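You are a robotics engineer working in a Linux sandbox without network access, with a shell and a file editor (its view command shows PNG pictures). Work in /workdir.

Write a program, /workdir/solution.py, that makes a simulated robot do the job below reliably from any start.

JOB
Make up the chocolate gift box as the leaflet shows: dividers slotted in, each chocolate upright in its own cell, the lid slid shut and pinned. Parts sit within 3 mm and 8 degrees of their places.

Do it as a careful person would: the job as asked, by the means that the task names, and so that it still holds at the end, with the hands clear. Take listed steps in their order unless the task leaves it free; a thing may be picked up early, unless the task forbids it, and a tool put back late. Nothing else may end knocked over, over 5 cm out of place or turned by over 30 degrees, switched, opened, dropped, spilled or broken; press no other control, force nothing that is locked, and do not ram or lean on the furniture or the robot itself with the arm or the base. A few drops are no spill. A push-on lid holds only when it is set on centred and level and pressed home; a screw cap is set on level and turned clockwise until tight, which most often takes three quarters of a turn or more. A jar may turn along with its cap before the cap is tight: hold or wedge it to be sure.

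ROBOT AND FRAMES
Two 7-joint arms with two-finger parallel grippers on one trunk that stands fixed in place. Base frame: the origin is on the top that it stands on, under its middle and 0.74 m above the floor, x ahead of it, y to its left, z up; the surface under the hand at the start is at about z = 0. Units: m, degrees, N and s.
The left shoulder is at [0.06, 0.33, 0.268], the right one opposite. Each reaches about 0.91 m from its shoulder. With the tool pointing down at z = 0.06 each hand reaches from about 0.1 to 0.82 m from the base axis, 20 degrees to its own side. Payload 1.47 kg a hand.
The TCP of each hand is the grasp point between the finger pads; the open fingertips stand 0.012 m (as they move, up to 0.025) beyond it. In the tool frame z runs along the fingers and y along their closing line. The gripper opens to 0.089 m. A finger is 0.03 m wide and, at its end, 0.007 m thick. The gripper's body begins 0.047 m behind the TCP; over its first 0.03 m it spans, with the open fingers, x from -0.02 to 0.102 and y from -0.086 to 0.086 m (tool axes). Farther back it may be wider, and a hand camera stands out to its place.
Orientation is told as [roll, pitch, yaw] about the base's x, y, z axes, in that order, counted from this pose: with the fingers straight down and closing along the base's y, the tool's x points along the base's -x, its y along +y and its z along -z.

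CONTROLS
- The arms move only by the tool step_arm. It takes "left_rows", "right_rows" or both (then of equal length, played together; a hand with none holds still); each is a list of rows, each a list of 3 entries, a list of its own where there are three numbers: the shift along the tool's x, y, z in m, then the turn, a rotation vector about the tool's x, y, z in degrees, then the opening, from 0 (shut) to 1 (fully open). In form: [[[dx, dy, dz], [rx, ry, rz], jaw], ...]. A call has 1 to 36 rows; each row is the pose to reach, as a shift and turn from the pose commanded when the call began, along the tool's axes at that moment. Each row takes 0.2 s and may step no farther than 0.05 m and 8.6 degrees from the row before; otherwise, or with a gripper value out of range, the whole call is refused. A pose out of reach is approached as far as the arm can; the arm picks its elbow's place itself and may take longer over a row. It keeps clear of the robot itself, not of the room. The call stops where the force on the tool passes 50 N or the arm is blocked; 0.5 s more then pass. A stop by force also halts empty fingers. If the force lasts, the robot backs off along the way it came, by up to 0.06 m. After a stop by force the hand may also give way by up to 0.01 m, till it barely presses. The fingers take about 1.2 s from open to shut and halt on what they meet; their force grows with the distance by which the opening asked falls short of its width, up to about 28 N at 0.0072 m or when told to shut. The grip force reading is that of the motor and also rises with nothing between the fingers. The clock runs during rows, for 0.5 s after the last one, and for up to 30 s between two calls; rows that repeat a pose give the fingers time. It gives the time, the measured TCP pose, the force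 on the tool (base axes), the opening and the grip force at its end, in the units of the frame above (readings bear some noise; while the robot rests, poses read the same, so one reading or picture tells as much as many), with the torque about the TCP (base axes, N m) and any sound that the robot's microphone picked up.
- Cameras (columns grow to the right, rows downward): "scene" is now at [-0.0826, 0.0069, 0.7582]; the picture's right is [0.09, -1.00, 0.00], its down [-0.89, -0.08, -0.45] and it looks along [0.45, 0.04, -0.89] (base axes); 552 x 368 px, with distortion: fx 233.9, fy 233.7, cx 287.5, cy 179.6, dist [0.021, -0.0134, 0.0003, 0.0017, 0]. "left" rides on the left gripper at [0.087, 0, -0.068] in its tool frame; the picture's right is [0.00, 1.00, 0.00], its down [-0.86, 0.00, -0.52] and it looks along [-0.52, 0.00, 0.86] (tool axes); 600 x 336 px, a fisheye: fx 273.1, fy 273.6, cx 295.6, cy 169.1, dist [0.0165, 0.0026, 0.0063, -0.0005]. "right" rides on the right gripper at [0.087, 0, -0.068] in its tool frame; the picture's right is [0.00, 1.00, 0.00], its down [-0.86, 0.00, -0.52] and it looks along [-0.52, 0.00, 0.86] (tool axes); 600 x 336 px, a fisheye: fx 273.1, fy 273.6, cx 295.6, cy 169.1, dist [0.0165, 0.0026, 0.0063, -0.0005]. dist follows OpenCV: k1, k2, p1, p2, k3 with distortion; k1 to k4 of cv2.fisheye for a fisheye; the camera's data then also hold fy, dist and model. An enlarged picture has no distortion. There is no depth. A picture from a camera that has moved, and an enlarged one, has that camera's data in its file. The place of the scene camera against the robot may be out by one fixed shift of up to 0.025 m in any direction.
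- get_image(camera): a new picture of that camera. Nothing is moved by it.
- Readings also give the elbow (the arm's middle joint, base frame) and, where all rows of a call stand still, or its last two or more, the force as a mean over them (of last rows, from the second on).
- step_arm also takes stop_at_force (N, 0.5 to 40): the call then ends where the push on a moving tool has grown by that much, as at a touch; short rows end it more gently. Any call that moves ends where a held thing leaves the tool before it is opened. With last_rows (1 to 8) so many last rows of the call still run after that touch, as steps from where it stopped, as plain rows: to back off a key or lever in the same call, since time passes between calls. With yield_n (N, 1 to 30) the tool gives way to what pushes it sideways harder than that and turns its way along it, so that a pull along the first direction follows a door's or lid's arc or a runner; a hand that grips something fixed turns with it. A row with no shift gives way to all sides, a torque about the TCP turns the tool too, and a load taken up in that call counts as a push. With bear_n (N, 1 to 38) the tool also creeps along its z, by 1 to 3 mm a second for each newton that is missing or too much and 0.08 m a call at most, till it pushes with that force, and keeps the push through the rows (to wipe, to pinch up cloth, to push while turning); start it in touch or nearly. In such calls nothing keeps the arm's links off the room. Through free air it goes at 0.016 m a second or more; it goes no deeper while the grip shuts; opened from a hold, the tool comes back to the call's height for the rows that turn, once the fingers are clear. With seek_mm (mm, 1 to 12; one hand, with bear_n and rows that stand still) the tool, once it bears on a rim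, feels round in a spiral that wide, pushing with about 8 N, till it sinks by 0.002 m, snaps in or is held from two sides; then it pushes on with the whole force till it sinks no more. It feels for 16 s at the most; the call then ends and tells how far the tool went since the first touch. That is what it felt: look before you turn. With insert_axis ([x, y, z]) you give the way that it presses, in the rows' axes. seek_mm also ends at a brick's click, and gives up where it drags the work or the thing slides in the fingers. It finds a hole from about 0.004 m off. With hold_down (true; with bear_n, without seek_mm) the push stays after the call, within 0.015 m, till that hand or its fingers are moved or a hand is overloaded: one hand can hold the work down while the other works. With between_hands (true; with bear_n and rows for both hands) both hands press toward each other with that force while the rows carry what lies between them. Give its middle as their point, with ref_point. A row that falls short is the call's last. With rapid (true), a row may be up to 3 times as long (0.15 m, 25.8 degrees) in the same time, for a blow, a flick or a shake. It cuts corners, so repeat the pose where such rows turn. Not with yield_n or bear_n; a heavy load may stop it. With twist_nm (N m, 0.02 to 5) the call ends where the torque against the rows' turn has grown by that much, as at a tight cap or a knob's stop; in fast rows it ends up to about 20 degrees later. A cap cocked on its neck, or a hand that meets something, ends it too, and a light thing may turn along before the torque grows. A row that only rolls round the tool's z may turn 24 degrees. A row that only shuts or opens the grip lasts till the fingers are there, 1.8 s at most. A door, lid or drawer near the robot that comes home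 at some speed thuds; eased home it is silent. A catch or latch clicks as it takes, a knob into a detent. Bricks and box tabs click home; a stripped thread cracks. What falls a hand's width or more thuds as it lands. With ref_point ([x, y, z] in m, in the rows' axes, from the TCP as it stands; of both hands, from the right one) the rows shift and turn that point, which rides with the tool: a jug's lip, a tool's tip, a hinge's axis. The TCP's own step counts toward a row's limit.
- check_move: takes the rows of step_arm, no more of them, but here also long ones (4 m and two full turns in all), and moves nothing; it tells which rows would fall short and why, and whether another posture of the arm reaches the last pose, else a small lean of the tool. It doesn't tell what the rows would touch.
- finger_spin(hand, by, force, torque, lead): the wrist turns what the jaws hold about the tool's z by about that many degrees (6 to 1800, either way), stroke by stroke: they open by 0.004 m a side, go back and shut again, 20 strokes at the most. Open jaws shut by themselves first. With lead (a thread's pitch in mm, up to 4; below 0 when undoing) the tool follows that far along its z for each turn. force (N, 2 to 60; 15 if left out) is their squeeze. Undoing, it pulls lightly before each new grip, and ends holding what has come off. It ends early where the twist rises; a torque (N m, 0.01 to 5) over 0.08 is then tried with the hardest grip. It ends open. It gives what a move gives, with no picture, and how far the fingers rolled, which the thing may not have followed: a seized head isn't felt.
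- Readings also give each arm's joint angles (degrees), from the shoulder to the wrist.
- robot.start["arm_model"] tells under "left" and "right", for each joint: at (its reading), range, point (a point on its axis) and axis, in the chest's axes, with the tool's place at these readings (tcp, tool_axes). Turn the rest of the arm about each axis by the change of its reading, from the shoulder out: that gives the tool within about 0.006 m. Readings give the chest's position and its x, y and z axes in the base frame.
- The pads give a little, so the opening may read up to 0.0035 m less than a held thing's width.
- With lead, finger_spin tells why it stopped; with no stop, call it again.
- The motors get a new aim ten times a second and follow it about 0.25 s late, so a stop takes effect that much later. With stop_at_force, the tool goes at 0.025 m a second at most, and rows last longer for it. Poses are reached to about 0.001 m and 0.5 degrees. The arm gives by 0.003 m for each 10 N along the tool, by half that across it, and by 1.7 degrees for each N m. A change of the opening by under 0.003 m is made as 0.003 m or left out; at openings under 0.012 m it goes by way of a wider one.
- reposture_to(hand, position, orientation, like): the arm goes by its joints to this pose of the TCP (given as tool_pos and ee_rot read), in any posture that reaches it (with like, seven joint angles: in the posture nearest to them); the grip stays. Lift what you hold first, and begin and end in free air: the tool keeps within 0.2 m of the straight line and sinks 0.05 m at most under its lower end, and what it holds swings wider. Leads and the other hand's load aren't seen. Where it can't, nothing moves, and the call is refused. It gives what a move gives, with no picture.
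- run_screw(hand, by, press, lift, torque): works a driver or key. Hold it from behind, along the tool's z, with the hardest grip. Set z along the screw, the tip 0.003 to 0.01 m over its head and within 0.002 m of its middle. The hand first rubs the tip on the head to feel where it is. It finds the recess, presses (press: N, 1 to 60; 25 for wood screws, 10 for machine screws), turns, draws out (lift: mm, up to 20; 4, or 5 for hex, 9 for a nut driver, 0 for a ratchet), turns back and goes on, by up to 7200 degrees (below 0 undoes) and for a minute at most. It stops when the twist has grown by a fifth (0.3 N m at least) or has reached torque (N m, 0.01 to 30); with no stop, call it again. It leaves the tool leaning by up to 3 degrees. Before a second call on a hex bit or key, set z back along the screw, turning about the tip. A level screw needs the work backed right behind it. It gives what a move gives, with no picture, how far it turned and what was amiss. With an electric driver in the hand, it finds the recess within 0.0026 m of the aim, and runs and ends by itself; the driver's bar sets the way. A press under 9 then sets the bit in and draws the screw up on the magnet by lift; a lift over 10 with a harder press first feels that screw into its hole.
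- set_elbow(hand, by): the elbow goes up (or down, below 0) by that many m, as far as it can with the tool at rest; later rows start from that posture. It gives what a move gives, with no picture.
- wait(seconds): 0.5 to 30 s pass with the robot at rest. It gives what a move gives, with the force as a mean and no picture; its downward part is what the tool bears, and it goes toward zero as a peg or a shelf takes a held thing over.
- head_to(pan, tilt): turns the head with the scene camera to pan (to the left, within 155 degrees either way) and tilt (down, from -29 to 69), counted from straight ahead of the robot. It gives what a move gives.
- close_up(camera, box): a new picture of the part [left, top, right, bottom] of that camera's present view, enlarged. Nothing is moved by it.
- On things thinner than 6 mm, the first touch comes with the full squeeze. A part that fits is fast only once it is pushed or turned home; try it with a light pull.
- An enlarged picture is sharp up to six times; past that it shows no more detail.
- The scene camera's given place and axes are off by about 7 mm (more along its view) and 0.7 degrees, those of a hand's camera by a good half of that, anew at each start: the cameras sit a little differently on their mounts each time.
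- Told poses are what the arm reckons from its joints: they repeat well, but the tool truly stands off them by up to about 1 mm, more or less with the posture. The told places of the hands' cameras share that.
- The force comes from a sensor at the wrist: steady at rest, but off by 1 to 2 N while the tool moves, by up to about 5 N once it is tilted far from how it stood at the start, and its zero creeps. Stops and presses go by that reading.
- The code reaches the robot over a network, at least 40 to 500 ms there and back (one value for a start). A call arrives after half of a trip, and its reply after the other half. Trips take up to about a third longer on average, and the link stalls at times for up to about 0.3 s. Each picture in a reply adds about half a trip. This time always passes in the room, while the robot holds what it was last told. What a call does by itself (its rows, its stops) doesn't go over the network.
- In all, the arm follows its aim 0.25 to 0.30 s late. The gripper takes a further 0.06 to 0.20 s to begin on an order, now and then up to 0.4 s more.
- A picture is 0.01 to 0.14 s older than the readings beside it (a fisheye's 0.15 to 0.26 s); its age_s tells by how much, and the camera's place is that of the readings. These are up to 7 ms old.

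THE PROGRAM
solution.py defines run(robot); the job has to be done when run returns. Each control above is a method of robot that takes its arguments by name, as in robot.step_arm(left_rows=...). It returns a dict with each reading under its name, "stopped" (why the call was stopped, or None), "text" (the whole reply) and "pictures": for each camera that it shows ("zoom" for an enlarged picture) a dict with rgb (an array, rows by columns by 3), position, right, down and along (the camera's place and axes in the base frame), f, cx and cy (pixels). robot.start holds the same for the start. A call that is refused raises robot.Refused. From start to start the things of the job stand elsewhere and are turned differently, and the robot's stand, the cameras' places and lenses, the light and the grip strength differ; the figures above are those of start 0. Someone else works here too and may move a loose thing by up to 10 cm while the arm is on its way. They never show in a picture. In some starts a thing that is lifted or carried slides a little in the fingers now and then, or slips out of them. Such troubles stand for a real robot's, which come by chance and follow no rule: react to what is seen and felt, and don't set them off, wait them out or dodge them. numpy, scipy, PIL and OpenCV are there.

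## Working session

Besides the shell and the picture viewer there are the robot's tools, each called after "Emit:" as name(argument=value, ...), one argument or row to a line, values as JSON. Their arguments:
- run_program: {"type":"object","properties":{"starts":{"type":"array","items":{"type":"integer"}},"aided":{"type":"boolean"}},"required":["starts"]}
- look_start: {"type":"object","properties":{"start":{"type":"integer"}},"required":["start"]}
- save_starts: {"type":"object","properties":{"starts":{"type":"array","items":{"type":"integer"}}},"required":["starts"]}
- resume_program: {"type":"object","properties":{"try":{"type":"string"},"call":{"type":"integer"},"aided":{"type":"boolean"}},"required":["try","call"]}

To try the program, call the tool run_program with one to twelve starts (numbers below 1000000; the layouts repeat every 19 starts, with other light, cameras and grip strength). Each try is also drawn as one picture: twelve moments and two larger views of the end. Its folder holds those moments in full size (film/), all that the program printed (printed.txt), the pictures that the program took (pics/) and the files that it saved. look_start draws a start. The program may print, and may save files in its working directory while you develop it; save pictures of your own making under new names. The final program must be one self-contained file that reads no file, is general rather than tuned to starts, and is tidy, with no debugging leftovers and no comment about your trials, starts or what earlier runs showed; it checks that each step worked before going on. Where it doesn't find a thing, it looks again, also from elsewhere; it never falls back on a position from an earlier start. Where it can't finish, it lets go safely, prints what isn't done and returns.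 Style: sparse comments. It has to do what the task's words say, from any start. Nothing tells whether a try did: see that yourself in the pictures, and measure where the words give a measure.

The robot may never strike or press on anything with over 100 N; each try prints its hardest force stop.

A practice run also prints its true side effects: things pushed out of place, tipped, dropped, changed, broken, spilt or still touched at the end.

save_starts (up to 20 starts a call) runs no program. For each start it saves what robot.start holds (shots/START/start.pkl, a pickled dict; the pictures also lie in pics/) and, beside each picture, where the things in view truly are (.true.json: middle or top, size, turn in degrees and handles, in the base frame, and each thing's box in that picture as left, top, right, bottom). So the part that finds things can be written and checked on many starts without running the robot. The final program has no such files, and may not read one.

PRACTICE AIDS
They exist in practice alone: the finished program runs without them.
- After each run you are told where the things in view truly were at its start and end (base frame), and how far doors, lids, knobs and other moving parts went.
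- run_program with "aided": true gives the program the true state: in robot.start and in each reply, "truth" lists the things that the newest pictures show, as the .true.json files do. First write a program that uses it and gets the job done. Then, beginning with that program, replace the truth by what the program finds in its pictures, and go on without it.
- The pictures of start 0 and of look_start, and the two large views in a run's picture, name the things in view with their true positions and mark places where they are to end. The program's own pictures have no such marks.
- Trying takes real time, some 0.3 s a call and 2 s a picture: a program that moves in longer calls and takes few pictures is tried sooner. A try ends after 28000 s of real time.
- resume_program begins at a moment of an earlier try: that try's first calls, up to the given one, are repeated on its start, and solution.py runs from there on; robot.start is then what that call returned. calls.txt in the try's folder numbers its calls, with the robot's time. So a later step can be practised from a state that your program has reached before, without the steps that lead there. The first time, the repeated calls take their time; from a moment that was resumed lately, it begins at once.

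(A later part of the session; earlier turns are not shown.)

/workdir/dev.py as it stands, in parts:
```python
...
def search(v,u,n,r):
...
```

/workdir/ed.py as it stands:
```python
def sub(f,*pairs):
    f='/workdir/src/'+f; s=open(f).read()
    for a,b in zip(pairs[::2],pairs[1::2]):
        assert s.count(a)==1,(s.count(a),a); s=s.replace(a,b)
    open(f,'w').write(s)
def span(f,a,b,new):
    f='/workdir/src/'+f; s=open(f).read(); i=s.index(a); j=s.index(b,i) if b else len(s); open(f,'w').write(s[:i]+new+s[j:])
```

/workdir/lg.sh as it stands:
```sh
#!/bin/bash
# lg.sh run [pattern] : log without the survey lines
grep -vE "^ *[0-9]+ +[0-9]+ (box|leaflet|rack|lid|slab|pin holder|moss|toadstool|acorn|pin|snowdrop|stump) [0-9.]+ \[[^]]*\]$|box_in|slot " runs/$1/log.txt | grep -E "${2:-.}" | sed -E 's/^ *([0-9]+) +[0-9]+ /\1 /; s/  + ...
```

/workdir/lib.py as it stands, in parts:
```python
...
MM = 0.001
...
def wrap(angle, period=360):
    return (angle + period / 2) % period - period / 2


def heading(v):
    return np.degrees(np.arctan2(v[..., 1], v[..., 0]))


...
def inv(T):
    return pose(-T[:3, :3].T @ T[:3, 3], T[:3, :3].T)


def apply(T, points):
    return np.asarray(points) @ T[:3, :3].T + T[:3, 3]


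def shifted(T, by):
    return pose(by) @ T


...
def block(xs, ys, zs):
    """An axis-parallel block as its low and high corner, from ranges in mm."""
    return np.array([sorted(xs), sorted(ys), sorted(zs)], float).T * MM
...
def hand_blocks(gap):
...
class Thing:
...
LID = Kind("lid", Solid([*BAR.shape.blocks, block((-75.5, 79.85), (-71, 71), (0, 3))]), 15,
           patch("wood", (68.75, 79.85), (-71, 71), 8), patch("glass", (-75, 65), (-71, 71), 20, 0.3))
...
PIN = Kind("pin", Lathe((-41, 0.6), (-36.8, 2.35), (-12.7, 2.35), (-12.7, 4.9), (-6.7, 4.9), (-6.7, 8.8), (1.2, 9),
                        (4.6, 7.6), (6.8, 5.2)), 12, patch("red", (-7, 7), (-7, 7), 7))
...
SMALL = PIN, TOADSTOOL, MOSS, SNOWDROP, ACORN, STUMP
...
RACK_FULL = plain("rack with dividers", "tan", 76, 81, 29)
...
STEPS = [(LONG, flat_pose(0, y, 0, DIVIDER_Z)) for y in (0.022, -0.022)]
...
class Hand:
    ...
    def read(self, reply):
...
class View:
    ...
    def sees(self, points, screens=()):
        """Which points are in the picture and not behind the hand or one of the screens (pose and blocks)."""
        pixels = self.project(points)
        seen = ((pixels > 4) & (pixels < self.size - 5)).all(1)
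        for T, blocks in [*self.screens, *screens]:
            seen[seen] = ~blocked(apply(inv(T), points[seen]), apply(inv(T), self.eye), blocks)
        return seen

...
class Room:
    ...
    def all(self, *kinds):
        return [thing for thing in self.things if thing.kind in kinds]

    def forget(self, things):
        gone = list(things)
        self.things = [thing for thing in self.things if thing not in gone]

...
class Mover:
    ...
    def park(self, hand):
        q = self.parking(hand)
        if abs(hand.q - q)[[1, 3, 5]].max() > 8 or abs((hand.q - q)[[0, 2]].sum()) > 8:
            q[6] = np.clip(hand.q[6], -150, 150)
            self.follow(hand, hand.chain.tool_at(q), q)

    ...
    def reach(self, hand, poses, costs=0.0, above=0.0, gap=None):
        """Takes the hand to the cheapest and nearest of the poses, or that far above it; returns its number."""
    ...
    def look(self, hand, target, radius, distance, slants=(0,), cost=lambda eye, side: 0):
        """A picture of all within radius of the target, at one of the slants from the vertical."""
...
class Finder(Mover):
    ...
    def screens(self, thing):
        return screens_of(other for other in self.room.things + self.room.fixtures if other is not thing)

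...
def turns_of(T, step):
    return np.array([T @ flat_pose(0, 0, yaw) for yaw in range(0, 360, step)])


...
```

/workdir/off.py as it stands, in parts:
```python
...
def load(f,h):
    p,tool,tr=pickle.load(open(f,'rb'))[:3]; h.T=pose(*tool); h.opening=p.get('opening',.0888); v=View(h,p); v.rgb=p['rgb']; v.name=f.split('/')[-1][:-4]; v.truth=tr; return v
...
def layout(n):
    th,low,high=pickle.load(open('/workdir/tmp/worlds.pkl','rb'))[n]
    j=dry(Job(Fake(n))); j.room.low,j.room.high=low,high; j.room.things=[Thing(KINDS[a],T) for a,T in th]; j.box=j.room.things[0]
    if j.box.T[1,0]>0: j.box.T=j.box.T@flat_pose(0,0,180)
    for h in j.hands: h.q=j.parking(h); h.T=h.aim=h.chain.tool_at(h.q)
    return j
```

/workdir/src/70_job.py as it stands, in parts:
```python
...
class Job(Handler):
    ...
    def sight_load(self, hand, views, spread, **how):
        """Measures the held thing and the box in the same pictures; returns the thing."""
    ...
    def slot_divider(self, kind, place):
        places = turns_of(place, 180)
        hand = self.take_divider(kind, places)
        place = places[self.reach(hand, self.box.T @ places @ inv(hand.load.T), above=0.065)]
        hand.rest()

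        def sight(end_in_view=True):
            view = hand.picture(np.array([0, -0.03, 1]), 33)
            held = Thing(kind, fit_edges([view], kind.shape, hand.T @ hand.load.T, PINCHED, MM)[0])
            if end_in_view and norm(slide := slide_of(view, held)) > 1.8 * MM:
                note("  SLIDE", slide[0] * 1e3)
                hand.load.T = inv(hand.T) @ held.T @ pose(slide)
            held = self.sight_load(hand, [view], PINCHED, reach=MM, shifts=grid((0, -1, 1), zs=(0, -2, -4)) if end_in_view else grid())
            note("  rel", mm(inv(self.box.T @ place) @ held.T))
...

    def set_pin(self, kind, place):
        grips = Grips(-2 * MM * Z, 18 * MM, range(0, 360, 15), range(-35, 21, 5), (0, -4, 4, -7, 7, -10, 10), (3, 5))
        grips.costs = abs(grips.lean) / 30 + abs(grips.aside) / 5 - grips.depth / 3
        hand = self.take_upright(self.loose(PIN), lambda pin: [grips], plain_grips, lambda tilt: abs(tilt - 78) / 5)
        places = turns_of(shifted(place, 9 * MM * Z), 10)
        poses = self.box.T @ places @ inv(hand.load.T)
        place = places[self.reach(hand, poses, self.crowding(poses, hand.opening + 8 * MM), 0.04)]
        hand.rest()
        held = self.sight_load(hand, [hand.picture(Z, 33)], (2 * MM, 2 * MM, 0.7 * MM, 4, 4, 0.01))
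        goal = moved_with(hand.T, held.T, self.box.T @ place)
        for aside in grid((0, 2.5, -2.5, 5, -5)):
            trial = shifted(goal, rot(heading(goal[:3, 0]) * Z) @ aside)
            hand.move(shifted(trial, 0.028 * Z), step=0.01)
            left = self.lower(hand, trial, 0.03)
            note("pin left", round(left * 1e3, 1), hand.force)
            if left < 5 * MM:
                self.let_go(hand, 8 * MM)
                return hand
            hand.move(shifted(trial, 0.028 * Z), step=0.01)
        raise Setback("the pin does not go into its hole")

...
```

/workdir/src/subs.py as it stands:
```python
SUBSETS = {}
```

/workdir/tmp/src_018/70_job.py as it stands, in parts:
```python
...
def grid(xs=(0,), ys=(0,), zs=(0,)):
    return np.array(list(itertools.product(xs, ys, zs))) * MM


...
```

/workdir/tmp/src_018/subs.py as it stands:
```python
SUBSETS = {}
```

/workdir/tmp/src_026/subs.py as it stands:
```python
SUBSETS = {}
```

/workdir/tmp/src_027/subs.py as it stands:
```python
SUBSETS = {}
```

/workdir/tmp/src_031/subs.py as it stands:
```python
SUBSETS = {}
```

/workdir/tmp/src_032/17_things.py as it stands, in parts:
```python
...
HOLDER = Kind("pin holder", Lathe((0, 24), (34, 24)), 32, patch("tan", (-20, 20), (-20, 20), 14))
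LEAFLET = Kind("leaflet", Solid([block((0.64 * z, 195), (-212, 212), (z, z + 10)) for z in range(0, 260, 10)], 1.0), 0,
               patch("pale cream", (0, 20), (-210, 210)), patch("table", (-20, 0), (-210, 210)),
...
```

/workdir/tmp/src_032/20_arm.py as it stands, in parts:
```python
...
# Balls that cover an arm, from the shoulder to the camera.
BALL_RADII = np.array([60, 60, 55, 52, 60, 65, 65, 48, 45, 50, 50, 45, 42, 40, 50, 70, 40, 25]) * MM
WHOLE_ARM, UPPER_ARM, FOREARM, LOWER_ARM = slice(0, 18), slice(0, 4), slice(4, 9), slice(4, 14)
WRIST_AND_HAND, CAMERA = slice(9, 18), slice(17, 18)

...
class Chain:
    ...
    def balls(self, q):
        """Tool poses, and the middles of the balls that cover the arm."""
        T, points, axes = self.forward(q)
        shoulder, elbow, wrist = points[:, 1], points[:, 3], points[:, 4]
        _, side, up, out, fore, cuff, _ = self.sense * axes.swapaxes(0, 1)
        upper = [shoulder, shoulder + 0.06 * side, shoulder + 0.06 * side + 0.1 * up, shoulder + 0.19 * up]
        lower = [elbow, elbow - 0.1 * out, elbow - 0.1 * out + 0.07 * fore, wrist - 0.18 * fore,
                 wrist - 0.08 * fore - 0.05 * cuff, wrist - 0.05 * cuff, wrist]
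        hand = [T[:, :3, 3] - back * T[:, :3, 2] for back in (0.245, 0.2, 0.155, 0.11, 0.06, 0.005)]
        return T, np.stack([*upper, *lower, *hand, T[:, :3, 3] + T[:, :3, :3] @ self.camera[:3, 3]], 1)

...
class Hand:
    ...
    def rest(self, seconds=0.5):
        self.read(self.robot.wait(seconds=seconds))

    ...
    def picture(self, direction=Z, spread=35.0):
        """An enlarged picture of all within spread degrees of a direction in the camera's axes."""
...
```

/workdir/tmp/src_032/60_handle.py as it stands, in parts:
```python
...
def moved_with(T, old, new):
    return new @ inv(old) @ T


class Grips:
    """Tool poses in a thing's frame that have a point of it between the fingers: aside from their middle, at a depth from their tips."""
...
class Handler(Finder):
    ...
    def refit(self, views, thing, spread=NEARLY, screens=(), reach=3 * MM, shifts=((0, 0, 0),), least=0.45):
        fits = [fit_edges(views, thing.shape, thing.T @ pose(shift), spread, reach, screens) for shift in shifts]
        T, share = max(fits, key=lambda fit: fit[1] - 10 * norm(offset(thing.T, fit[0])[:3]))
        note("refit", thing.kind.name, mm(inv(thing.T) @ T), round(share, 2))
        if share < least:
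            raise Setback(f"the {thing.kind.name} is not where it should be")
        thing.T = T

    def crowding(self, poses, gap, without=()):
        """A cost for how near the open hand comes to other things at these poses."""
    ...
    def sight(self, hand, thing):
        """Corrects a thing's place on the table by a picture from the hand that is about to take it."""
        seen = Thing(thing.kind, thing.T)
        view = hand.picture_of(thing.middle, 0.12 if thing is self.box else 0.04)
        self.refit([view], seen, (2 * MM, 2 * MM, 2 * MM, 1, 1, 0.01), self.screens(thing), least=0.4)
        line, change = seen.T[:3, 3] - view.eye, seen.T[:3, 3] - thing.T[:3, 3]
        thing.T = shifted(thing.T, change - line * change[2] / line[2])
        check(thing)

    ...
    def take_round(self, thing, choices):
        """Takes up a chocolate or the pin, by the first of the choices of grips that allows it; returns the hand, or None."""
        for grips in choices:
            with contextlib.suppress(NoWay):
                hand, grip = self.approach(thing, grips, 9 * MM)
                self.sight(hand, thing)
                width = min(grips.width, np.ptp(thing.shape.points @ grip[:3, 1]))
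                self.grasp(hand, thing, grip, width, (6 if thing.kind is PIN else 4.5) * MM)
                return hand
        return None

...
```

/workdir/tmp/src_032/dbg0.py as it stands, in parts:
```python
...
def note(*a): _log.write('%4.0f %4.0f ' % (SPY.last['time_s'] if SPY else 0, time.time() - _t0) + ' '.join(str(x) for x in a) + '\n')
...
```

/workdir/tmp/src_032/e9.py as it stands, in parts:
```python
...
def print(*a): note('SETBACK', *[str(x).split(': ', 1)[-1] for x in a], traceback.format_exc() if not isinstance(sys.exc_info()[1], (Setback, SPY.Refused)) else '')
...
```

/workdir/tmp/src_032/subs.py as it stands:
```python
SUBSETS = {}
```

```bash
cd /workdir; cat tmp/c.py; cat tmp/a.py; cat vt.py vw.py
```

```text
from off import *
N=[]
lib.note=lambda *a: N.append(a)
rng=np.random.default_rng(int(sys.argv[2]) if len(sys.argv)>2 else 0)
pin_grips = Grips(-2 * MM * Z, 18 * MM, range(0, 360, 15), range(-35, 21, 5), (0, -4, 4, -7, 7, -10, 10), (3, 5))
pin_grips.costs = abs(pin_grips.lean) / 30 + abs(pin_grips.aside) / 5 - pin_grips.depth / 3
def attempt(j,thing,place):
    sets=[('F',[pin_grips] if thing.kind is PIN else j.packing_grips(thing,place)),('O',plain_grips(thing) if thing.kind is PIN else righting_grips(thing))]
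    for tag,ch in sets:
        for i,g in enumerate(ch):
            try:
                h,_=j.approach(thing,g,.009); return f"{tag}{i}{h.side[0]}"
            except NoWay: pass
    return 'NONE'
for n in eval(sys.argv[1]):
    out=[]; t0=time.time()
    for t in truth(n):
        if 'choc' not in t['name'] and 'lock pin' not in t['name'] or 'box' in t['name']: continue
        kind=PIN if 'pin' in t['name'] else KINDS[t['name'].split()[0]]
        j=layout(n); c=np.array(t['centre'])
        near=min(j.room.all(*SMALL),key=lambda u:norm((u.middle-c)[:2]))
        if norm((near.middle-c)[:2])>.03: near=Thing(kind,pose(c)); j.room.things.append(near)
        j.room.forget(j.room.all(RACK_FULL))
        if kind is PIN:
            head=near.T[:3,3]; a=heading(head-c); j.room.forget([u for u in j.room.all(LID,*SMALL) if u is not near])
        else: a=rng.uniform(0,360)
        th=Thing(kind,pose(c,rot(a*Z)@rot(t['tilt']*Y))); th.T=shifted(th.T,c-th.middle)
        j.room.forget([near]); j.room.things.append(th)
        place=[p for k,p in STEPS if k is kind][0]
        r=attempt(j,th,place)
        if r[:2]!='F0': out.append(f"{kind.name[:4]}({c[0]*1e3:.0f},{c[1]*1e3:.0f})T{t['tilt']}:{r}")
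    print(n,'%.0fs'%(time.time()-t0),' '.join(out),flush=True)
from off import *
lib.note=lambda *a: N.append(a[2:6])
rng=np.random.default_rng(0)
for n in range(19):
    out=[]
    for k in range(4):
        j=layout(n); N=[]; j.room.forget(j.room.all(RACK_FULL,*SMALL)); lid=j.loose(LID); place=STEPS[13][1]
        j.box.T=shifted(j.box.T,rng.normal(0,.006,3)*(1,1,0)*(k>0))
        grips = Grips((PIN_X, 0, 4 * MM), 11.1 * MM, (90, 270), range(-30, 31, 5), (0,), np.arange(0, -8, -1.3))
        grips.costs = abs(grips.lean) / 3 - grips.depth + np.where(15 * np.sin(np.radians(abs(grips.lean))) + grips.depth < 0.1, 0, np.inf)
        try:
            h,g=j.approach(lid,grips,.014,[[j.box.T @ shifted(place, by)] for by in grid((0, 152), zs=(0, 30))])
            j.room.forget([lid]); h.load=Thing(LID,inv(g)); h.gap=0
            j.reach(h,[j.box.T@shifted(place,(.149,0,.005))@g],above=.03); out.append((N[0][0][0],int(N[0][1]),int(N[0][2]),int(h.q[3])))
        except Setback as e: out.append(str(e))
    print(n,out)
# vt.py run t1 t2 : numbers of the views taken between two robot times
import sys,glob,pickle
run=sys.argv[1]; calls=[l.split() for l in open(f'runs/{run}/calls.txt') if 'close_up' in l]
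print([(k,float(c[1])) for k,c in enumerate(calls) if float(sys.argv[2])<=float(c[1])<=float(sys.argv[3])])
# vw.py out cols size run n1 n2 ... : montage of saved views
import sys,pickle,cv2,numpy as np
out,cols,size,run=sys.argv[1],int(sys.argv[2]),int(sys.argv[3]),sys.argv[4]
ims=[]
for a in sys.argv[5:]:
    if not a.lstrip('-').isdigit(): run=a; continue
    import glob
    fs=sorted(glob.glob(f'runs/{run}/v*.pkl')); f=fs[int(a)] if int(a)<0 else f'runs/{run}/v{int(a):03d}.pkl'
    d=pickle.load(open(f,'rb')); i=cv2.imdecode(d['jpg'],1); i=cv2.resize(i,(size,size),interpolation=cv2.INTER_AREA if size<600 else cv2.INTER_CUBIC)
    cv2.putText(i,f[5:-4].replace('start',''),(4,14),0,.45,(0,255,255),1); ims.append(i)
rows=-(-len(ims)//cols); M=np.zeros((size*rows,size*cols,3),np.uint8)
for k,i in enumerate(ims): M[k//cols*size:(k//cols+1)*size,k%cols*size:(k%cols+1)*size]=i
cv2.imwrite(out,M)
```

```bash
cd /workdir && ./lg.sh 032_start178 'pin|SETBACK' 170 | tail -40; ./lg.sh 032_start189 'pin|SETBACK' 170 | tail -40
```

```text
330 SETBACK the short divider slipped out of the fingers. 
703 pinch stump 0.0 [ 2.62 -0.46 0. ] 0.0262 0.0248 10.8 [ 0.8 -0.3 0.8]
944 SETBACK the stump slipped out of the fingers. 
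1038 SETBACK the stump is not where it should be. 
1142 SETBACK the left hand finds no free way. 
1262 SETBACK the toadstool slipped out of the fingers. 
1465 pinch stump -12.0 [-2.08 0.15 0. ] 0.0262 0.0248 12.0 [-0.4 0.9 0. ]
1612 STEP pin [74.3 0. ] 
1628 inspect pin [373.07 297.14 10.37] tilt 78 share 0.94 lead 0.81
1637 approach pin left 310.0 -30.0 12.0 5.0 cost 10.5
1637 refit pin [0. 0. 0. 0. 0. 0.] 0.0
1637 SETBACK the pin is not where it should be. 
1637 STEP pin [74.3 0. ] 
1695 refit pin [-1.3 -0.07 3.76 0.03 0.22 -0. ] 0.18
1706 inspect pin [373.3 297.06 10.43] tilt 78 share 0.95 lead 0.84
1712 approach pin left 120.0 0.0 0.0 5.0 cost 10.1
1712 refit pin [ 0.08 0.22 -0.25 -0.03 0.07 -0. ] 0.96
1712 true-est pin [ 0.18 0.19 -0.89] tilt 78 78 
1716 SETBACK the fingers met something beside the pin. 
1716 STEP pin [74.3 0. ] 
1767 refit pin [ 0.4 0.46 -0.7 0.03 -0.23 -0. ] 0.2
1783 inspect pin [373.22 297.49 10.32] tilt 78 share 0.95 lead 0.84
1790 approach pin left 170.0 0.0 -12.0 5.0 cost 7.4
1790 refit pin [ 0.21 -0.26 -0.25 0. 0.04 -0. ] 0.99
1790 true-est pin [ 0.21 0.2 -0.83] tilt 78 78 
1797 grasp pin 0.018 0.018 12.1 [0.7 0.3 1.5]
1803 SETBACK the pin slipped out of the fingers. 
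1803 STEP pin [74.3 0. ] 
1861 refit pin [-1.12 0.8 3.37 0.3 0.33 -0. ] 0.2
1875 inspect pin [488.33 383.38 10.08] tilt 78 share 0.97 lead 0.55
1884 approach pin left 0.0 -25.0 -10.0 5.0 cost 1.2
1884 refit pin [ 1.49 0.09 -0.27 -0.08 0.09 -0. ] 0.96
1884 true-est pin [0.01 0.29 0.48] tilt 78 78 
1890 grasp pin 0.0179 0.018 11.8 [-1.7 0.6 4.7]
1900 refit pin [ 2.15 -0.65 0.4 -0.75 0.21 0. ] 1.0
1900 true-est pin [1.52 0.53 1.22] tilt 1 1 
1904 pin left 0.0 [1.4 1.1 0.7]
1918 refit pin [-0.23 0.52 -0.65 0.39 -0.4 -0. ] 0.75
1918 CHECK pin [-0.23 0.52 -0.65 0.39 -0.4 -0. ]
1918 true-est pin [-0.07 -0.1 0.93] tilt 0 1 
1226 grasp pin 0.0185 0.0185 17.1 [-0.1 0.8 -0.1]
1246 inspect pin [386.44 200.6 10.3 ] tilt 78 share 0.93 lead 0.29
1254 approach pin left 0.0 -35.0 -10.0 5.0 cost 1.5
1254 refit pin [ 1.1 0.03 -0.48 -0.19 -0.09 0. ] 0.98
1254 true-est pin [ 0.86 0.83 -0.81] tilt 78 78 
1260 grasp pin 0.0179 0.0175 16.3 [-0.1 0.8 0.2]
1266 refit pin [ 1.09 -0.36 0.03 -0.61 -5.67 0. ] 0.8
1266 true-est pin [-1.27 1.36 2.2 ] tilt 1 6 
1269 pin left 17.6 [0.4 1. 1.1]
1273 pin left 17.6 [0.4 1. 0.9]
1277 pin left 17.3 [0.3 1. 1.1]
1282 pin left 2.5 [0.1 1.3 0.9]
1296 refit pin [-1.24 -1.13 8.08 -0.18 0.12 -0. ] 0.24
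1296 SETBACK the pin is not to be seen in its place. 
1296 STEP pin [74.3 0. ] 
1358 refit pin [-1.29 -0.99 7.82 -0.21 0.23 0. ] 0.27
1373 inspect pin [ 288.78 -344. 10.18] tilt 78 share 0.96 lead 0.92
1379 approach pin right 70.0 0.0 0.0 5.0 cost 2.8
1379 refit pin [ 0.7 0.18 0.11 0.06 -0.12 0. ] 0.94
1379 true-est pin [-0.24 0.25 0.37] tilt 78 78 
1385 grasp pin 0.019 0.0192 16.5 [-0.1 -0.4 0.2]
1391 SETBACK the pin slipped out of the fingers. 
1391 STEP pin [74.3 0. ] 
1440 refit pin [-0.47 0.43 4.9 0.04 -0.03 -0. ] 0.18
1452 inspect pin [ 328.09 -527.94 9.2 ] tilt 90 share 0.96 lead 0.97
1458 approach pin right 110.0 0.0 5.0 5.0 cost 1.3
1458 refit pin [ 0.58 0.26 -0.39 -0.04 0.02 -0. ] 1.0
1458 true-est pin [ 0.05 0.08 -0.17] tilt 90 90 
1464 grasp pin 0.0187 0.0185 14.5 [ 0.1 -0.9 0.6]
1487 inspect pin [ 380.22 -391.08 9.93] tilt 78 share 0.96 lead 0.86
1494 approach pin right 0.0 -20.0 -10.0 5.0 cost 1.0
1494 refit pin [ 0.86 0.47 -0.26 -0.15 -0.04 0. ] 0.99
1494 true-est pin [-0.26 -0.65 -0.48] tilt 78 78 
1500 grasp pin 0.0179 0.018 16.0 [-0.8 -0.8 0.7]
1508 refit pin [ 0.18 0.54 -0.36 0.54 -0.52 0. ] 0.86
1508 true-est pin [-0.52 1.31 0.47] tilt 1 1 
1512 pin left 0.0 [0.3 0. 0.5]
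1525 refit pin [-0.15 0.02 -0.52 0.36 -0.21 -0. ] 0.77
1525 CHECK pin [-0.15 0.02 -0.52 0.36 -0.21 -0. ]
1525 true-est pin [0.14 0.67 0.86] tilt 0 0 
```

```bash
cd /workdir && cat > tmp/e.py <<'EOF'
import sys; sys.path.insert(0,'/workdir')
from ed import *
sub('20_arm.py','50, 50, 45, 42, 40, 50, 70, 40, 25]','50, 50, 45, 45, 42, 40, 50, 70, 40, 25]',
 'slice(0, 18), slice(0, 4), slice(4, 9), slice(4, 14)','slice(0, 19), slice(0, 4), slice(4, 9), slice(4, 15)',
 'slice(9, 18), slice(17, 18)','slice(9, 19), slice(18, 19)',
 'for back in (0.245,','for back in (0.275, 0.245,')
sub('17_things.py','block((0.64 * z, 195), (-212, 212), (z, z + 10)) for z in range(0, 260, 10)','block((0.62 * z, 195), (-212 - z / 25, 212 + z / 25), (z, z + 10)) for z in range(0, 270, 10)')
sub('60_handle.py','''        self.refit([view], seen, (2 * MM, 2 * MM, 2 * MM, 1, 1, 0.01), self.screens(thing), least=0.4)
''','''        if view.sees(apply(thing.T, thing.shape.points), self.screens(thing)).mean() < 0.3:
            return
        self.refit([view], seen, (2 * MM, 2 * MM, 2 * MM, 1, 1, 0.01), self.screens(thing), least=0.4)
''')
span('70_job.py','''        hand.rest()
        held = self.sight_load(hand, [hand.picture(Z, 33)], (2 * MM, 2 * MM, 0.7 * MM, 4, 4, 0.01))''','''            trial = shifted''','''        views = self.side_views(hand, apply(hand.T @ hand.load.T, -0.04 * Z))
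        hand.rest()
        held = self.sight_load(hand, [hand.picture(Z, 33), *views], (2 * MM, 2 * MM, 0.7 * MM, 4, 4, 0.01))
        goal = moved_with(hand.T, held.T, self.box.T @ place)
        for aside in grid((0, 2, -2)):
''')
sub('70_job.py','''    def set_pin(self''','''    def side_views(self, hand, target):
        """A picture from the other hand of how a load has pivoted between the fingers, if that hand can get there."""
        other, across, views = self.other(hand), heading(hand.T[:3, 1]), []
        with contextlib.suppress(NoWay):
            views.append(self.look(other, target, 0.09, 0.26, (65, 55), lambda _, side: abs(wrap(side - across, 180)) / 15))
            views[0].screens.append((hand.T, hand_blocks(hand.opening)))
            note("side view", round(wrap(heading(views[0].eye - target) - across, 180)))
        self.park(other)
        return views

    def set_pin(self''')
EOF
python3 tmp/e.py && ./build.sh && (timeout 550 python3 tmp/c.py 'range(0,19,2)' & timeout 550 python3 tmp/c.py 'range(1,19,2)'; wait)
```

```text
2178 solution.py
0 2s 
1 3s moss(197,209)T0:O0l snow(148,108)T121:O0l
2 3s moss(203,310)T0:O0l stum(383,233)T94:O0l snow(415,82)T121:O0l
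3 3s moss(145,262)T0:O1l stum(232,386)T0:O0l
5 3s stum(187,190)T0:O0l snow(403,19)T121:O0l snow(151,-186)T0:O0r pin(117,223)T78:O0l
4 3s snow(320,50)T121:O0l acor(77,46)T108:O0l toad(82,95)T95:O0l stum(116,237)T0:O0l snow(68,-204)T0:O0r pin(16,189)T78:O0l
7 3s stum(199,276)T0:O0l pin(357,300)T78:O0l
6 2s toad(245,220)T0:O1l
8 3s 
9 4s acor(214,278)T0:O0l pin(163,231)T78:O0l
10 3s toad(405,68)T95:O0l snow(221,266)T0:O0l
12 3s pin(435,343)T78:O0l
11 5s moss(238,313)T0:O0l snow(126,178)T0:O0l moss(141,-174)T0:O0r toad(318,-33)T95:O0r pin(324,358)T78:O0l
14 2s moss(309,425)T148:O0l snow(229,233)T121:O0l
13 3s snow(169,-311)T0:O0r acor(144,-243)T0:O0r pin(267,195)T78:O0l
16 3s toad(172,201)T0:O0l snow(255,70)T121:O0l toad(232,307)T126:O0l snow(392,213)T121:O0l
15 2s moss(203,284)T180:O0l
18 3s toad(184,-211)T0:O0r pin(153,132)T78:O0l
17 2s toad(465,207)T95:O0l
```

```bash
cd /workdir && timeout 550 python3 tmp/a.py; ls shots | tr '\n' ' '
```

```text
0 [('r', 270, 0, 149), ('r', 270, 0, 149), ('r', 270, 0, 147), ('r', 270, 0, 151)]
1 [('r', 270, -5, 162), ('r', 270, -5, 163), ('r', 270, -5, 161), ('r', 270, -5, 161)]
2 [('r', 270, 0, 173), ('r', 90, 0, 173), ('r', 90, 0, 173), ('r', 270, 0, 173)]
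3 [('r', 270, 0, 157), ('r', 270, 0, 156), ('r', 270, 0, 155), ('r', 270, 0, 156)]
4 ['the right hand finds no free way', 'the right hand finds no free way', 'the right hand finds no free way', 'the right hand finds no free way']
5 [('r', 270, 0, 170), ('r', 270, 0, 171), ('r', 270, 0, 168), ('r', 270, 0, 172)]
6 [('r', 270, -5, 155), ('r', 270, -5, 156), ('r', 270, -5, 154), ('r', 270, -5, 155)]
7 [('r', 270, 0, 161), ('r', 270, 0, 160), ('r', 270, 0, 161), ('r', 270, 0, 161)]
8 [('r', 270, 0, 155), ('r', 270, 0, 156), ('r', 270, 0, 155), ('r', 270, 0, 156)]
9 [('r', 90, 0, 162), ('r', 90, 0, 161), ('r', 90, 0, 161), ('r', 90, 0, 161)]
10 [('r', 270, 0, 161), ('r', 270, 0, 163), ('r', 270, 0, 162), ('r', 270, 0, 162)]
11 [('r', 270, -10, 171), ('r', 270, -10, 170), ('r', 270, -15, 169), ('r', 270, -10, 171)]
12 [('r', 270, 0, 157), ('r', 270, 0, 157), ('r', 270, 0, 157), ('r', 270, 0, 158)]
13 [('r', 270, 0, 165), ('r', 270, 0, 168), ('r', 270, 0, 166), ('r', 270, 0, 165)]
14 [('r', 270, 0, 155), ('r', 270, 0, 154), ('r', 270, 0, 154), ('r', 270, 0, 155)]
15 [('r', 270, 0, 157), ('r', 270, 0, 157), ('r', 270, 0, 157), ('r', 270, 0, 158)]
16 [('r', 270, 0, 160), ('r', 270, 0, 158), ('r', 270, 0, 160), ('r', 270, 0, 161)]
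17 [('r', 270, 0, 147), ('r', 270, 0, 149), ('r', 270, 0, 146), ('r', 270, 0, 147)]
18 [('r', 270, 0, 166), ('r', 270, 0, 163), ('r', 270, 0, 167), ('r', 270, 0, 165)]
0 1 10 1000 11 12 13 14 15 16 17 18 19 2 22 3 4 41 5 54321 6 7 8 9 
```

```bash
cd /workdir && cat > tmp/m.py <<'EOF'
import glob,re,collections
S=collections.defaultdict(lambda:[0,0]); A=collections.defaultdict(lambda:[0,0]); L=[]
for r in sorted(glob.glob('runs/02[167]_*')+glob.glob('runs/03[12]_*')+glob.glob('runs/03[4-9]_*')+glob.glob('runs/04*_*')):
    try: lines=open(r+'/log.txt').read().split('\n')
    except: continue
    ap=None
    for l in lines:
        m=re.match(r' *(\d+) +\d+ approach (.*) (left|right) (\S+) (\S+) (\S+) (\S+) cost',l)
        if m: ap=m.groups()
        m=re.match(r' *(\d+) +\d+ grasp (\D*) (\S+) (\S+) (\S+)',l)
        if m and ap: g=m.groups(); S[ap[1]][0]+=1; key=(ap[1] in('stump','moss','toadstool','snowdrop','acorn'),abs(float(ap[5]))); A[key][0]+=1
        if 'slipped' in l and ap:
            S[ap[1]][1]+=1; A[key][1]+=1; L.append((r[5:],ap[1],'lean',ap[4],'aside',ap[5],'depth',ap[6],'dt',int(l.split()[0])-int(g[0]),'N',g[4]))
print(dict(S)); print(sorted(A.items()))
for l in sorted(L,key=lambda l:l[1]): print(*l)
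EOF
python3 tmp/m.py
```

```text
{'lid': [70, 3], 'pin': [81, 2], 'long divider': [107, 3], 'short divider': [106, 4], 'toadstool': [145, 11], 'snowdrop': [155, 3], 'stump': [127, 8], 'moss': [134, 7], 'acorn': [74, 2], 'box': [4, 0]}
[((False, 0.0), [309, 10]), ((False, 5.0), [9, 0]), ((False, 7.0), [8, 0]), ((False, 9.0), [1, 0]), ((False, 10.0), [38, 0]), ((False, 12.0), [2, 1]), ((False, 15.0), [1, 1]), ((True, 0.0), [333, 12]), ((True, 3.0), [3, 0]), ((True, 5.0), [57, 5]), ((True, 7.0), [2, 0]), ((True, 9.0), [25, 3]), ((True, 10.0), [211, 9]), ((True, 12.0), [4, 2])]
021_start4 acorn lean 75.0 aside -5.0 depth 4.0 dt 8 N 9.5
031_start156 acorn lean -15.0 aside 0.0 depth 5.0 dt 6 N 12.4
021_start4 lid lean -10.0 aside 0.0 depth -2.0 dt 8 N 27.7
027_start75 lid lean 0.0 aside 0.0 depth 0.0 dt 3 N 27.5
032_start180 lid lean 0.0 aside 0.0 depth 0.0 dt 2 N 27.3
021_start4 long divider lean 10.0 aside 0.0 depth -2.0 dt 2 N 25.0
031_start136 long divider lean 0.0 aside 0.0 depth 1.3 dt 3 N 25.5
032_start183 long divider lean 0.0 aside 15.0 depth 1.3 dt 3 N 24.3
027_start98 moss lean -30.0 aside 12.0 depth -1.0 dt 1 N 8.2
027_start98 moss lean -30.0 aside 12.0 depth -1.0 dt 1 N 8.0
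027_start98 moss lean -30.0 aside 9.0 depth -4.0 dt 1 N 11.5
027_start98 moss lean -30.0 aside 9.0 depth -4.0 dt 1 N 11.2
027_start98 moss lean -30.0 aside 5.0 depth -7.0 dt 1 N 12.3
027_start98 moss lean -30.0 aside 5.0 depth -7.0 dt 1 N 13.6
032_start180 moss lean 0.0 aside 0.0 depth 0.0 dt 4 N 10.0
032_start178 pin lean 0.0 aside -12.0 depth 5.0 dt 6 N 12.1
032_start189 pin lean 0.0 aside 0.0 depth 5.0 dt 6 N 16.5
031_start117 short divider lean 0.0 aside 0.0 depth 1.3 dt 3 N 24.4
031_start118 short divider lean 0.0 aside 0.0 depth 1.3 dt 3 N 25.5
032_start172 short divider lean 0.0 aside 0.0 depth 1.3 dt 2 N 24.9
032_start178 short divider lean 0.0 aside 0.0 depth 1.3 dt 3 N 18.5
027_start80 snowdrop lean -25.0 aside -5.0 depth 4.0 dt 9 N 13.2
031_start117 snowdrop lean 0.0 aside 10.0 depth 0.0 dt 3 N 9.1
031_start87 snowdrop lean 0.0 aside 10.0 depth 0.0 dt 3 N 10.6
027_start72 stump lean 0.0 aside -10.0 depth 0.0 dt 1 N 10.2
027_start72 stump lean 0.0 aside -10.0 depth 0.0 dt 4 N 9.9
031_start117 stump lean 0.0 aside -10.0 depth 0.0 dt 4 N 7.8
031_start156 stump lean -25.0 aside 5.0 depth 4.0 dt 2 N 5.9
032_start178 stump lean -15.0 aside 0.0 depth 4.0 dt 4 N 5.8
032_start183 stump lean 0.0 aside -10.0 depth 0.0 dt 2 N 9.8
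032_start188 stump lean 0.0 aside 0.0 depth 0.0 dt 2 N 7.5
032_start188 stump lean 0.0 aside 10.0 depth 0.0 dt 3 N 8.2
021_start17 toadstool lean 0.0 aside 0.0 depth 0.0 dt 4 N 9.1
021_start4 toadstool lean 0.0 aside -10.0 depth 0.0 dt 1 N 7.3
021_start4 toadstool lean 60.0 aside 0.0 depth 4.0 dt 2 N 10.5
027_start62 toadstool lean 0.0 aside -10.0 depth 0.0 dt 3 N 6.8
027_start75 toadstool lean 0.0 aside 0.0 depth 0.0 dt 2 N 6.2
031_start118 toadstool lean 115.0 aside -9.0 depth 7.0 dt 2 N 10.5
031_start137 toadstool lean 0.0 aside 0.0 depth 0.0 dt 4 N 4.9
031_start87 toadstool lean 0.0 aside 0.0 depth 0.0 dt 4 N 6.1
032_start178 toadstool lean 0.0 aside 0.0 depth 0.0 dt 3 N 6.0
032_start180 toadstool lean 0.0 aside 0.0 depth 0.0 dt 4 N 5.5
032_start189 toadstool lean 15.0 aside 0.0 depth 4.0 dt 1 N 7.6
```

```bash
cd /workdir && cat > tmp/n.py <<'EOF'
import glob,re,collections,numpy as np
G=[]
for r in sorted(glob.glob('runs/02[167]_*')+glob.glob('runs/03[12]_*')+glob.glob('runs/03[4-9]_*')+glob.glob('runs/04*_*')):
    if 'start98' in r: continue
    try: lines=open(r+'/log.txt').read().split('\n')
    except: continue
    for l in lines:
        m=re.match(r' *(\d+) +\d+ grasp (\D*) (\S+) (\S+) (\S+)',l)
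        if m: G.append([m[2],float(m[5]),0,float(m[3])-float(m[4])])
        if 'slipped' in l and G: G[-1][2]=1
for k in ('toadstool','stump','moss','snowdrop','acorn'):
    a=np.array([g[1:] for g in G if g[0]==k]); print(k,np.percentile(a[:,0],(10,50,90)),np.percentile(a[:,2]*1e3,(10,50,90)).round(1),[(lo,int(((a[:,0]>=lo)&(a[:,0]<hi)).sum()),int(a[(a[:,0]>=lo)&(a[:,0]<hi),1].sum())) for lo,hi in ((0,6.5),(6.5,8),(8,10),(10,12),(12,40))])
EOF
python3 tmp/n.py; grep -h "refit \(toadstool\|stump\|moss\|snowdrop\|acorn\)" -A3 runs/03[12]_*/log.txt runs/02[67]_*/log.txt | grep -B2 "  miss" | grep "true-est" | awk '{print}' | sed -E 's/.*true-est //' | python3 -c "
import sys,re
for l in sys.stdin:
    v=[float(x) for x in re.search(r'\[(.*?)\]',l)[1].split()]
    if max(map(abs,v))>2.5: print(l.strip())
"
```

```text
toadstool [ 5.   7.1 10.5] [0.5 1.9 2. ] [(0, 58, 5), (6.5, 35, 3), (8, 27, 1), (10, 18, 2), (12, 6, 0)]
stump [ 6.65  8.45 11.05] [1.  1.1 1.5] [(0, 9, 2), (6.5, 32, 2), (8, 49, 3), (10, 28, 1), (12, 8, 0)]
moss [ 9.06 10.8  14.7 ] [0.  0.2 0.7] [(0, 2, 0), (6.5, 3, 0), (8, 32, 0), (10, 42, 1), (12, 48, 0)]
snowdrop [ 7.32  9.2  12.4 ] [0.8 0.9 1.3] [(0, 3, 0), (6.5, 27, 0), (8, 62, 1), (10, 41, 1), (12, 20, 1)]
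acorn [ 8.6  10.5  13.56] [0.1 0.5 0.7] [(0, 1, 0), (6.5, 4, 0), (8, 20, 1), (10, 25, 0), (12, 23, 1)]
toadstool [ 1.39  1.31 -2.66] tilt 0 0
toadstool [-1.82 -0.93 -3.14] tilt 0 0
snowdrop [-1.51  2.28  3.71] tilt 0 1
toadstool [-1.61 -0.31 -2.91] tilt 0 0
```

```bash
cd /workdir && cat > tmp/e.py <<'EOF'
import sys; sys.path.insert(0,'/workdir')
from ed import *
sub('60_handle.py','(6 if thing.kind is PIN else 4.5) * MM)','6 * MM)')
EOF
python3 tmp/e.py && ./build.sh && cat > tmp/o.py <<'EOF'
from off import *
N=[]
lib.note=lambda *a: N.append(a)
class V: 
    def __init__(s,h): s.screens=[]; s.eye=(h.T@h.chain.camera)[:3,3]
for n in range(19):
    out=[]
    for side in (0,1):
      for lean in (-35,-20):
        j=layout(n); j.room.forget(j.room.all(RACK_FULL,LID,*SMALL)); hand=j.hands[side]
        for h in j.hands: h.picture_of=lambda *a,h=h: V(h)
        g=Grips(-2 * MM * Z, 18 * MM,(0,),(lean,),(-10,),(5,)).poses[0]; hand.load=Thing(PIN,inv(g)); hand.gap=hand.opening=.018
        places = turns_of(shifted(STEPS[14][1], 9 * MM * Z), 10); poses = j.box.T @ places @ g; N.clear()
        try:
            j.reach(hand, poses, j.crowding(poses, hand.opening + 8 * MM), 0.04)
            j.side_views(hand,apply(hand.T@hand.load.T,-.04*Z)); out.append(N[0][1] if N else None)
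        except Setback as e: out.append('X')
    print(n,out)
EOF
python3 tmp/o.py
```

```text
2178 solution.py
0 [13, 18, -12, 3]
1 [8, -7, -12, 3]
2 [11, 1, -4, -4]
3 [14, 4, -6, -6]
4 [2, 7, 2, 2]
5 [5, -5, -10, 5]
6 [9, 9, 9, -21]
7 [9, 9, -6, 4]
8 [12, 12, -18, -3]
9 [7, 7, -8, 2]
10 [1, 6, -14, 1]
11 [19, 24, -6, -6]
12 [12, 2, -18, -18]
13 [38, 38, -7, 3]
14 [-9, -4, -9, 6]
15 [2, 7, -8, -13]
16 [13, 3, -2, -2]
17 [11, 1, -4, -4]
18 [39, 29, -6, 4]
```

```bash
cd /workdir && python3 subs.py
```

```text
2238 solution.py
```

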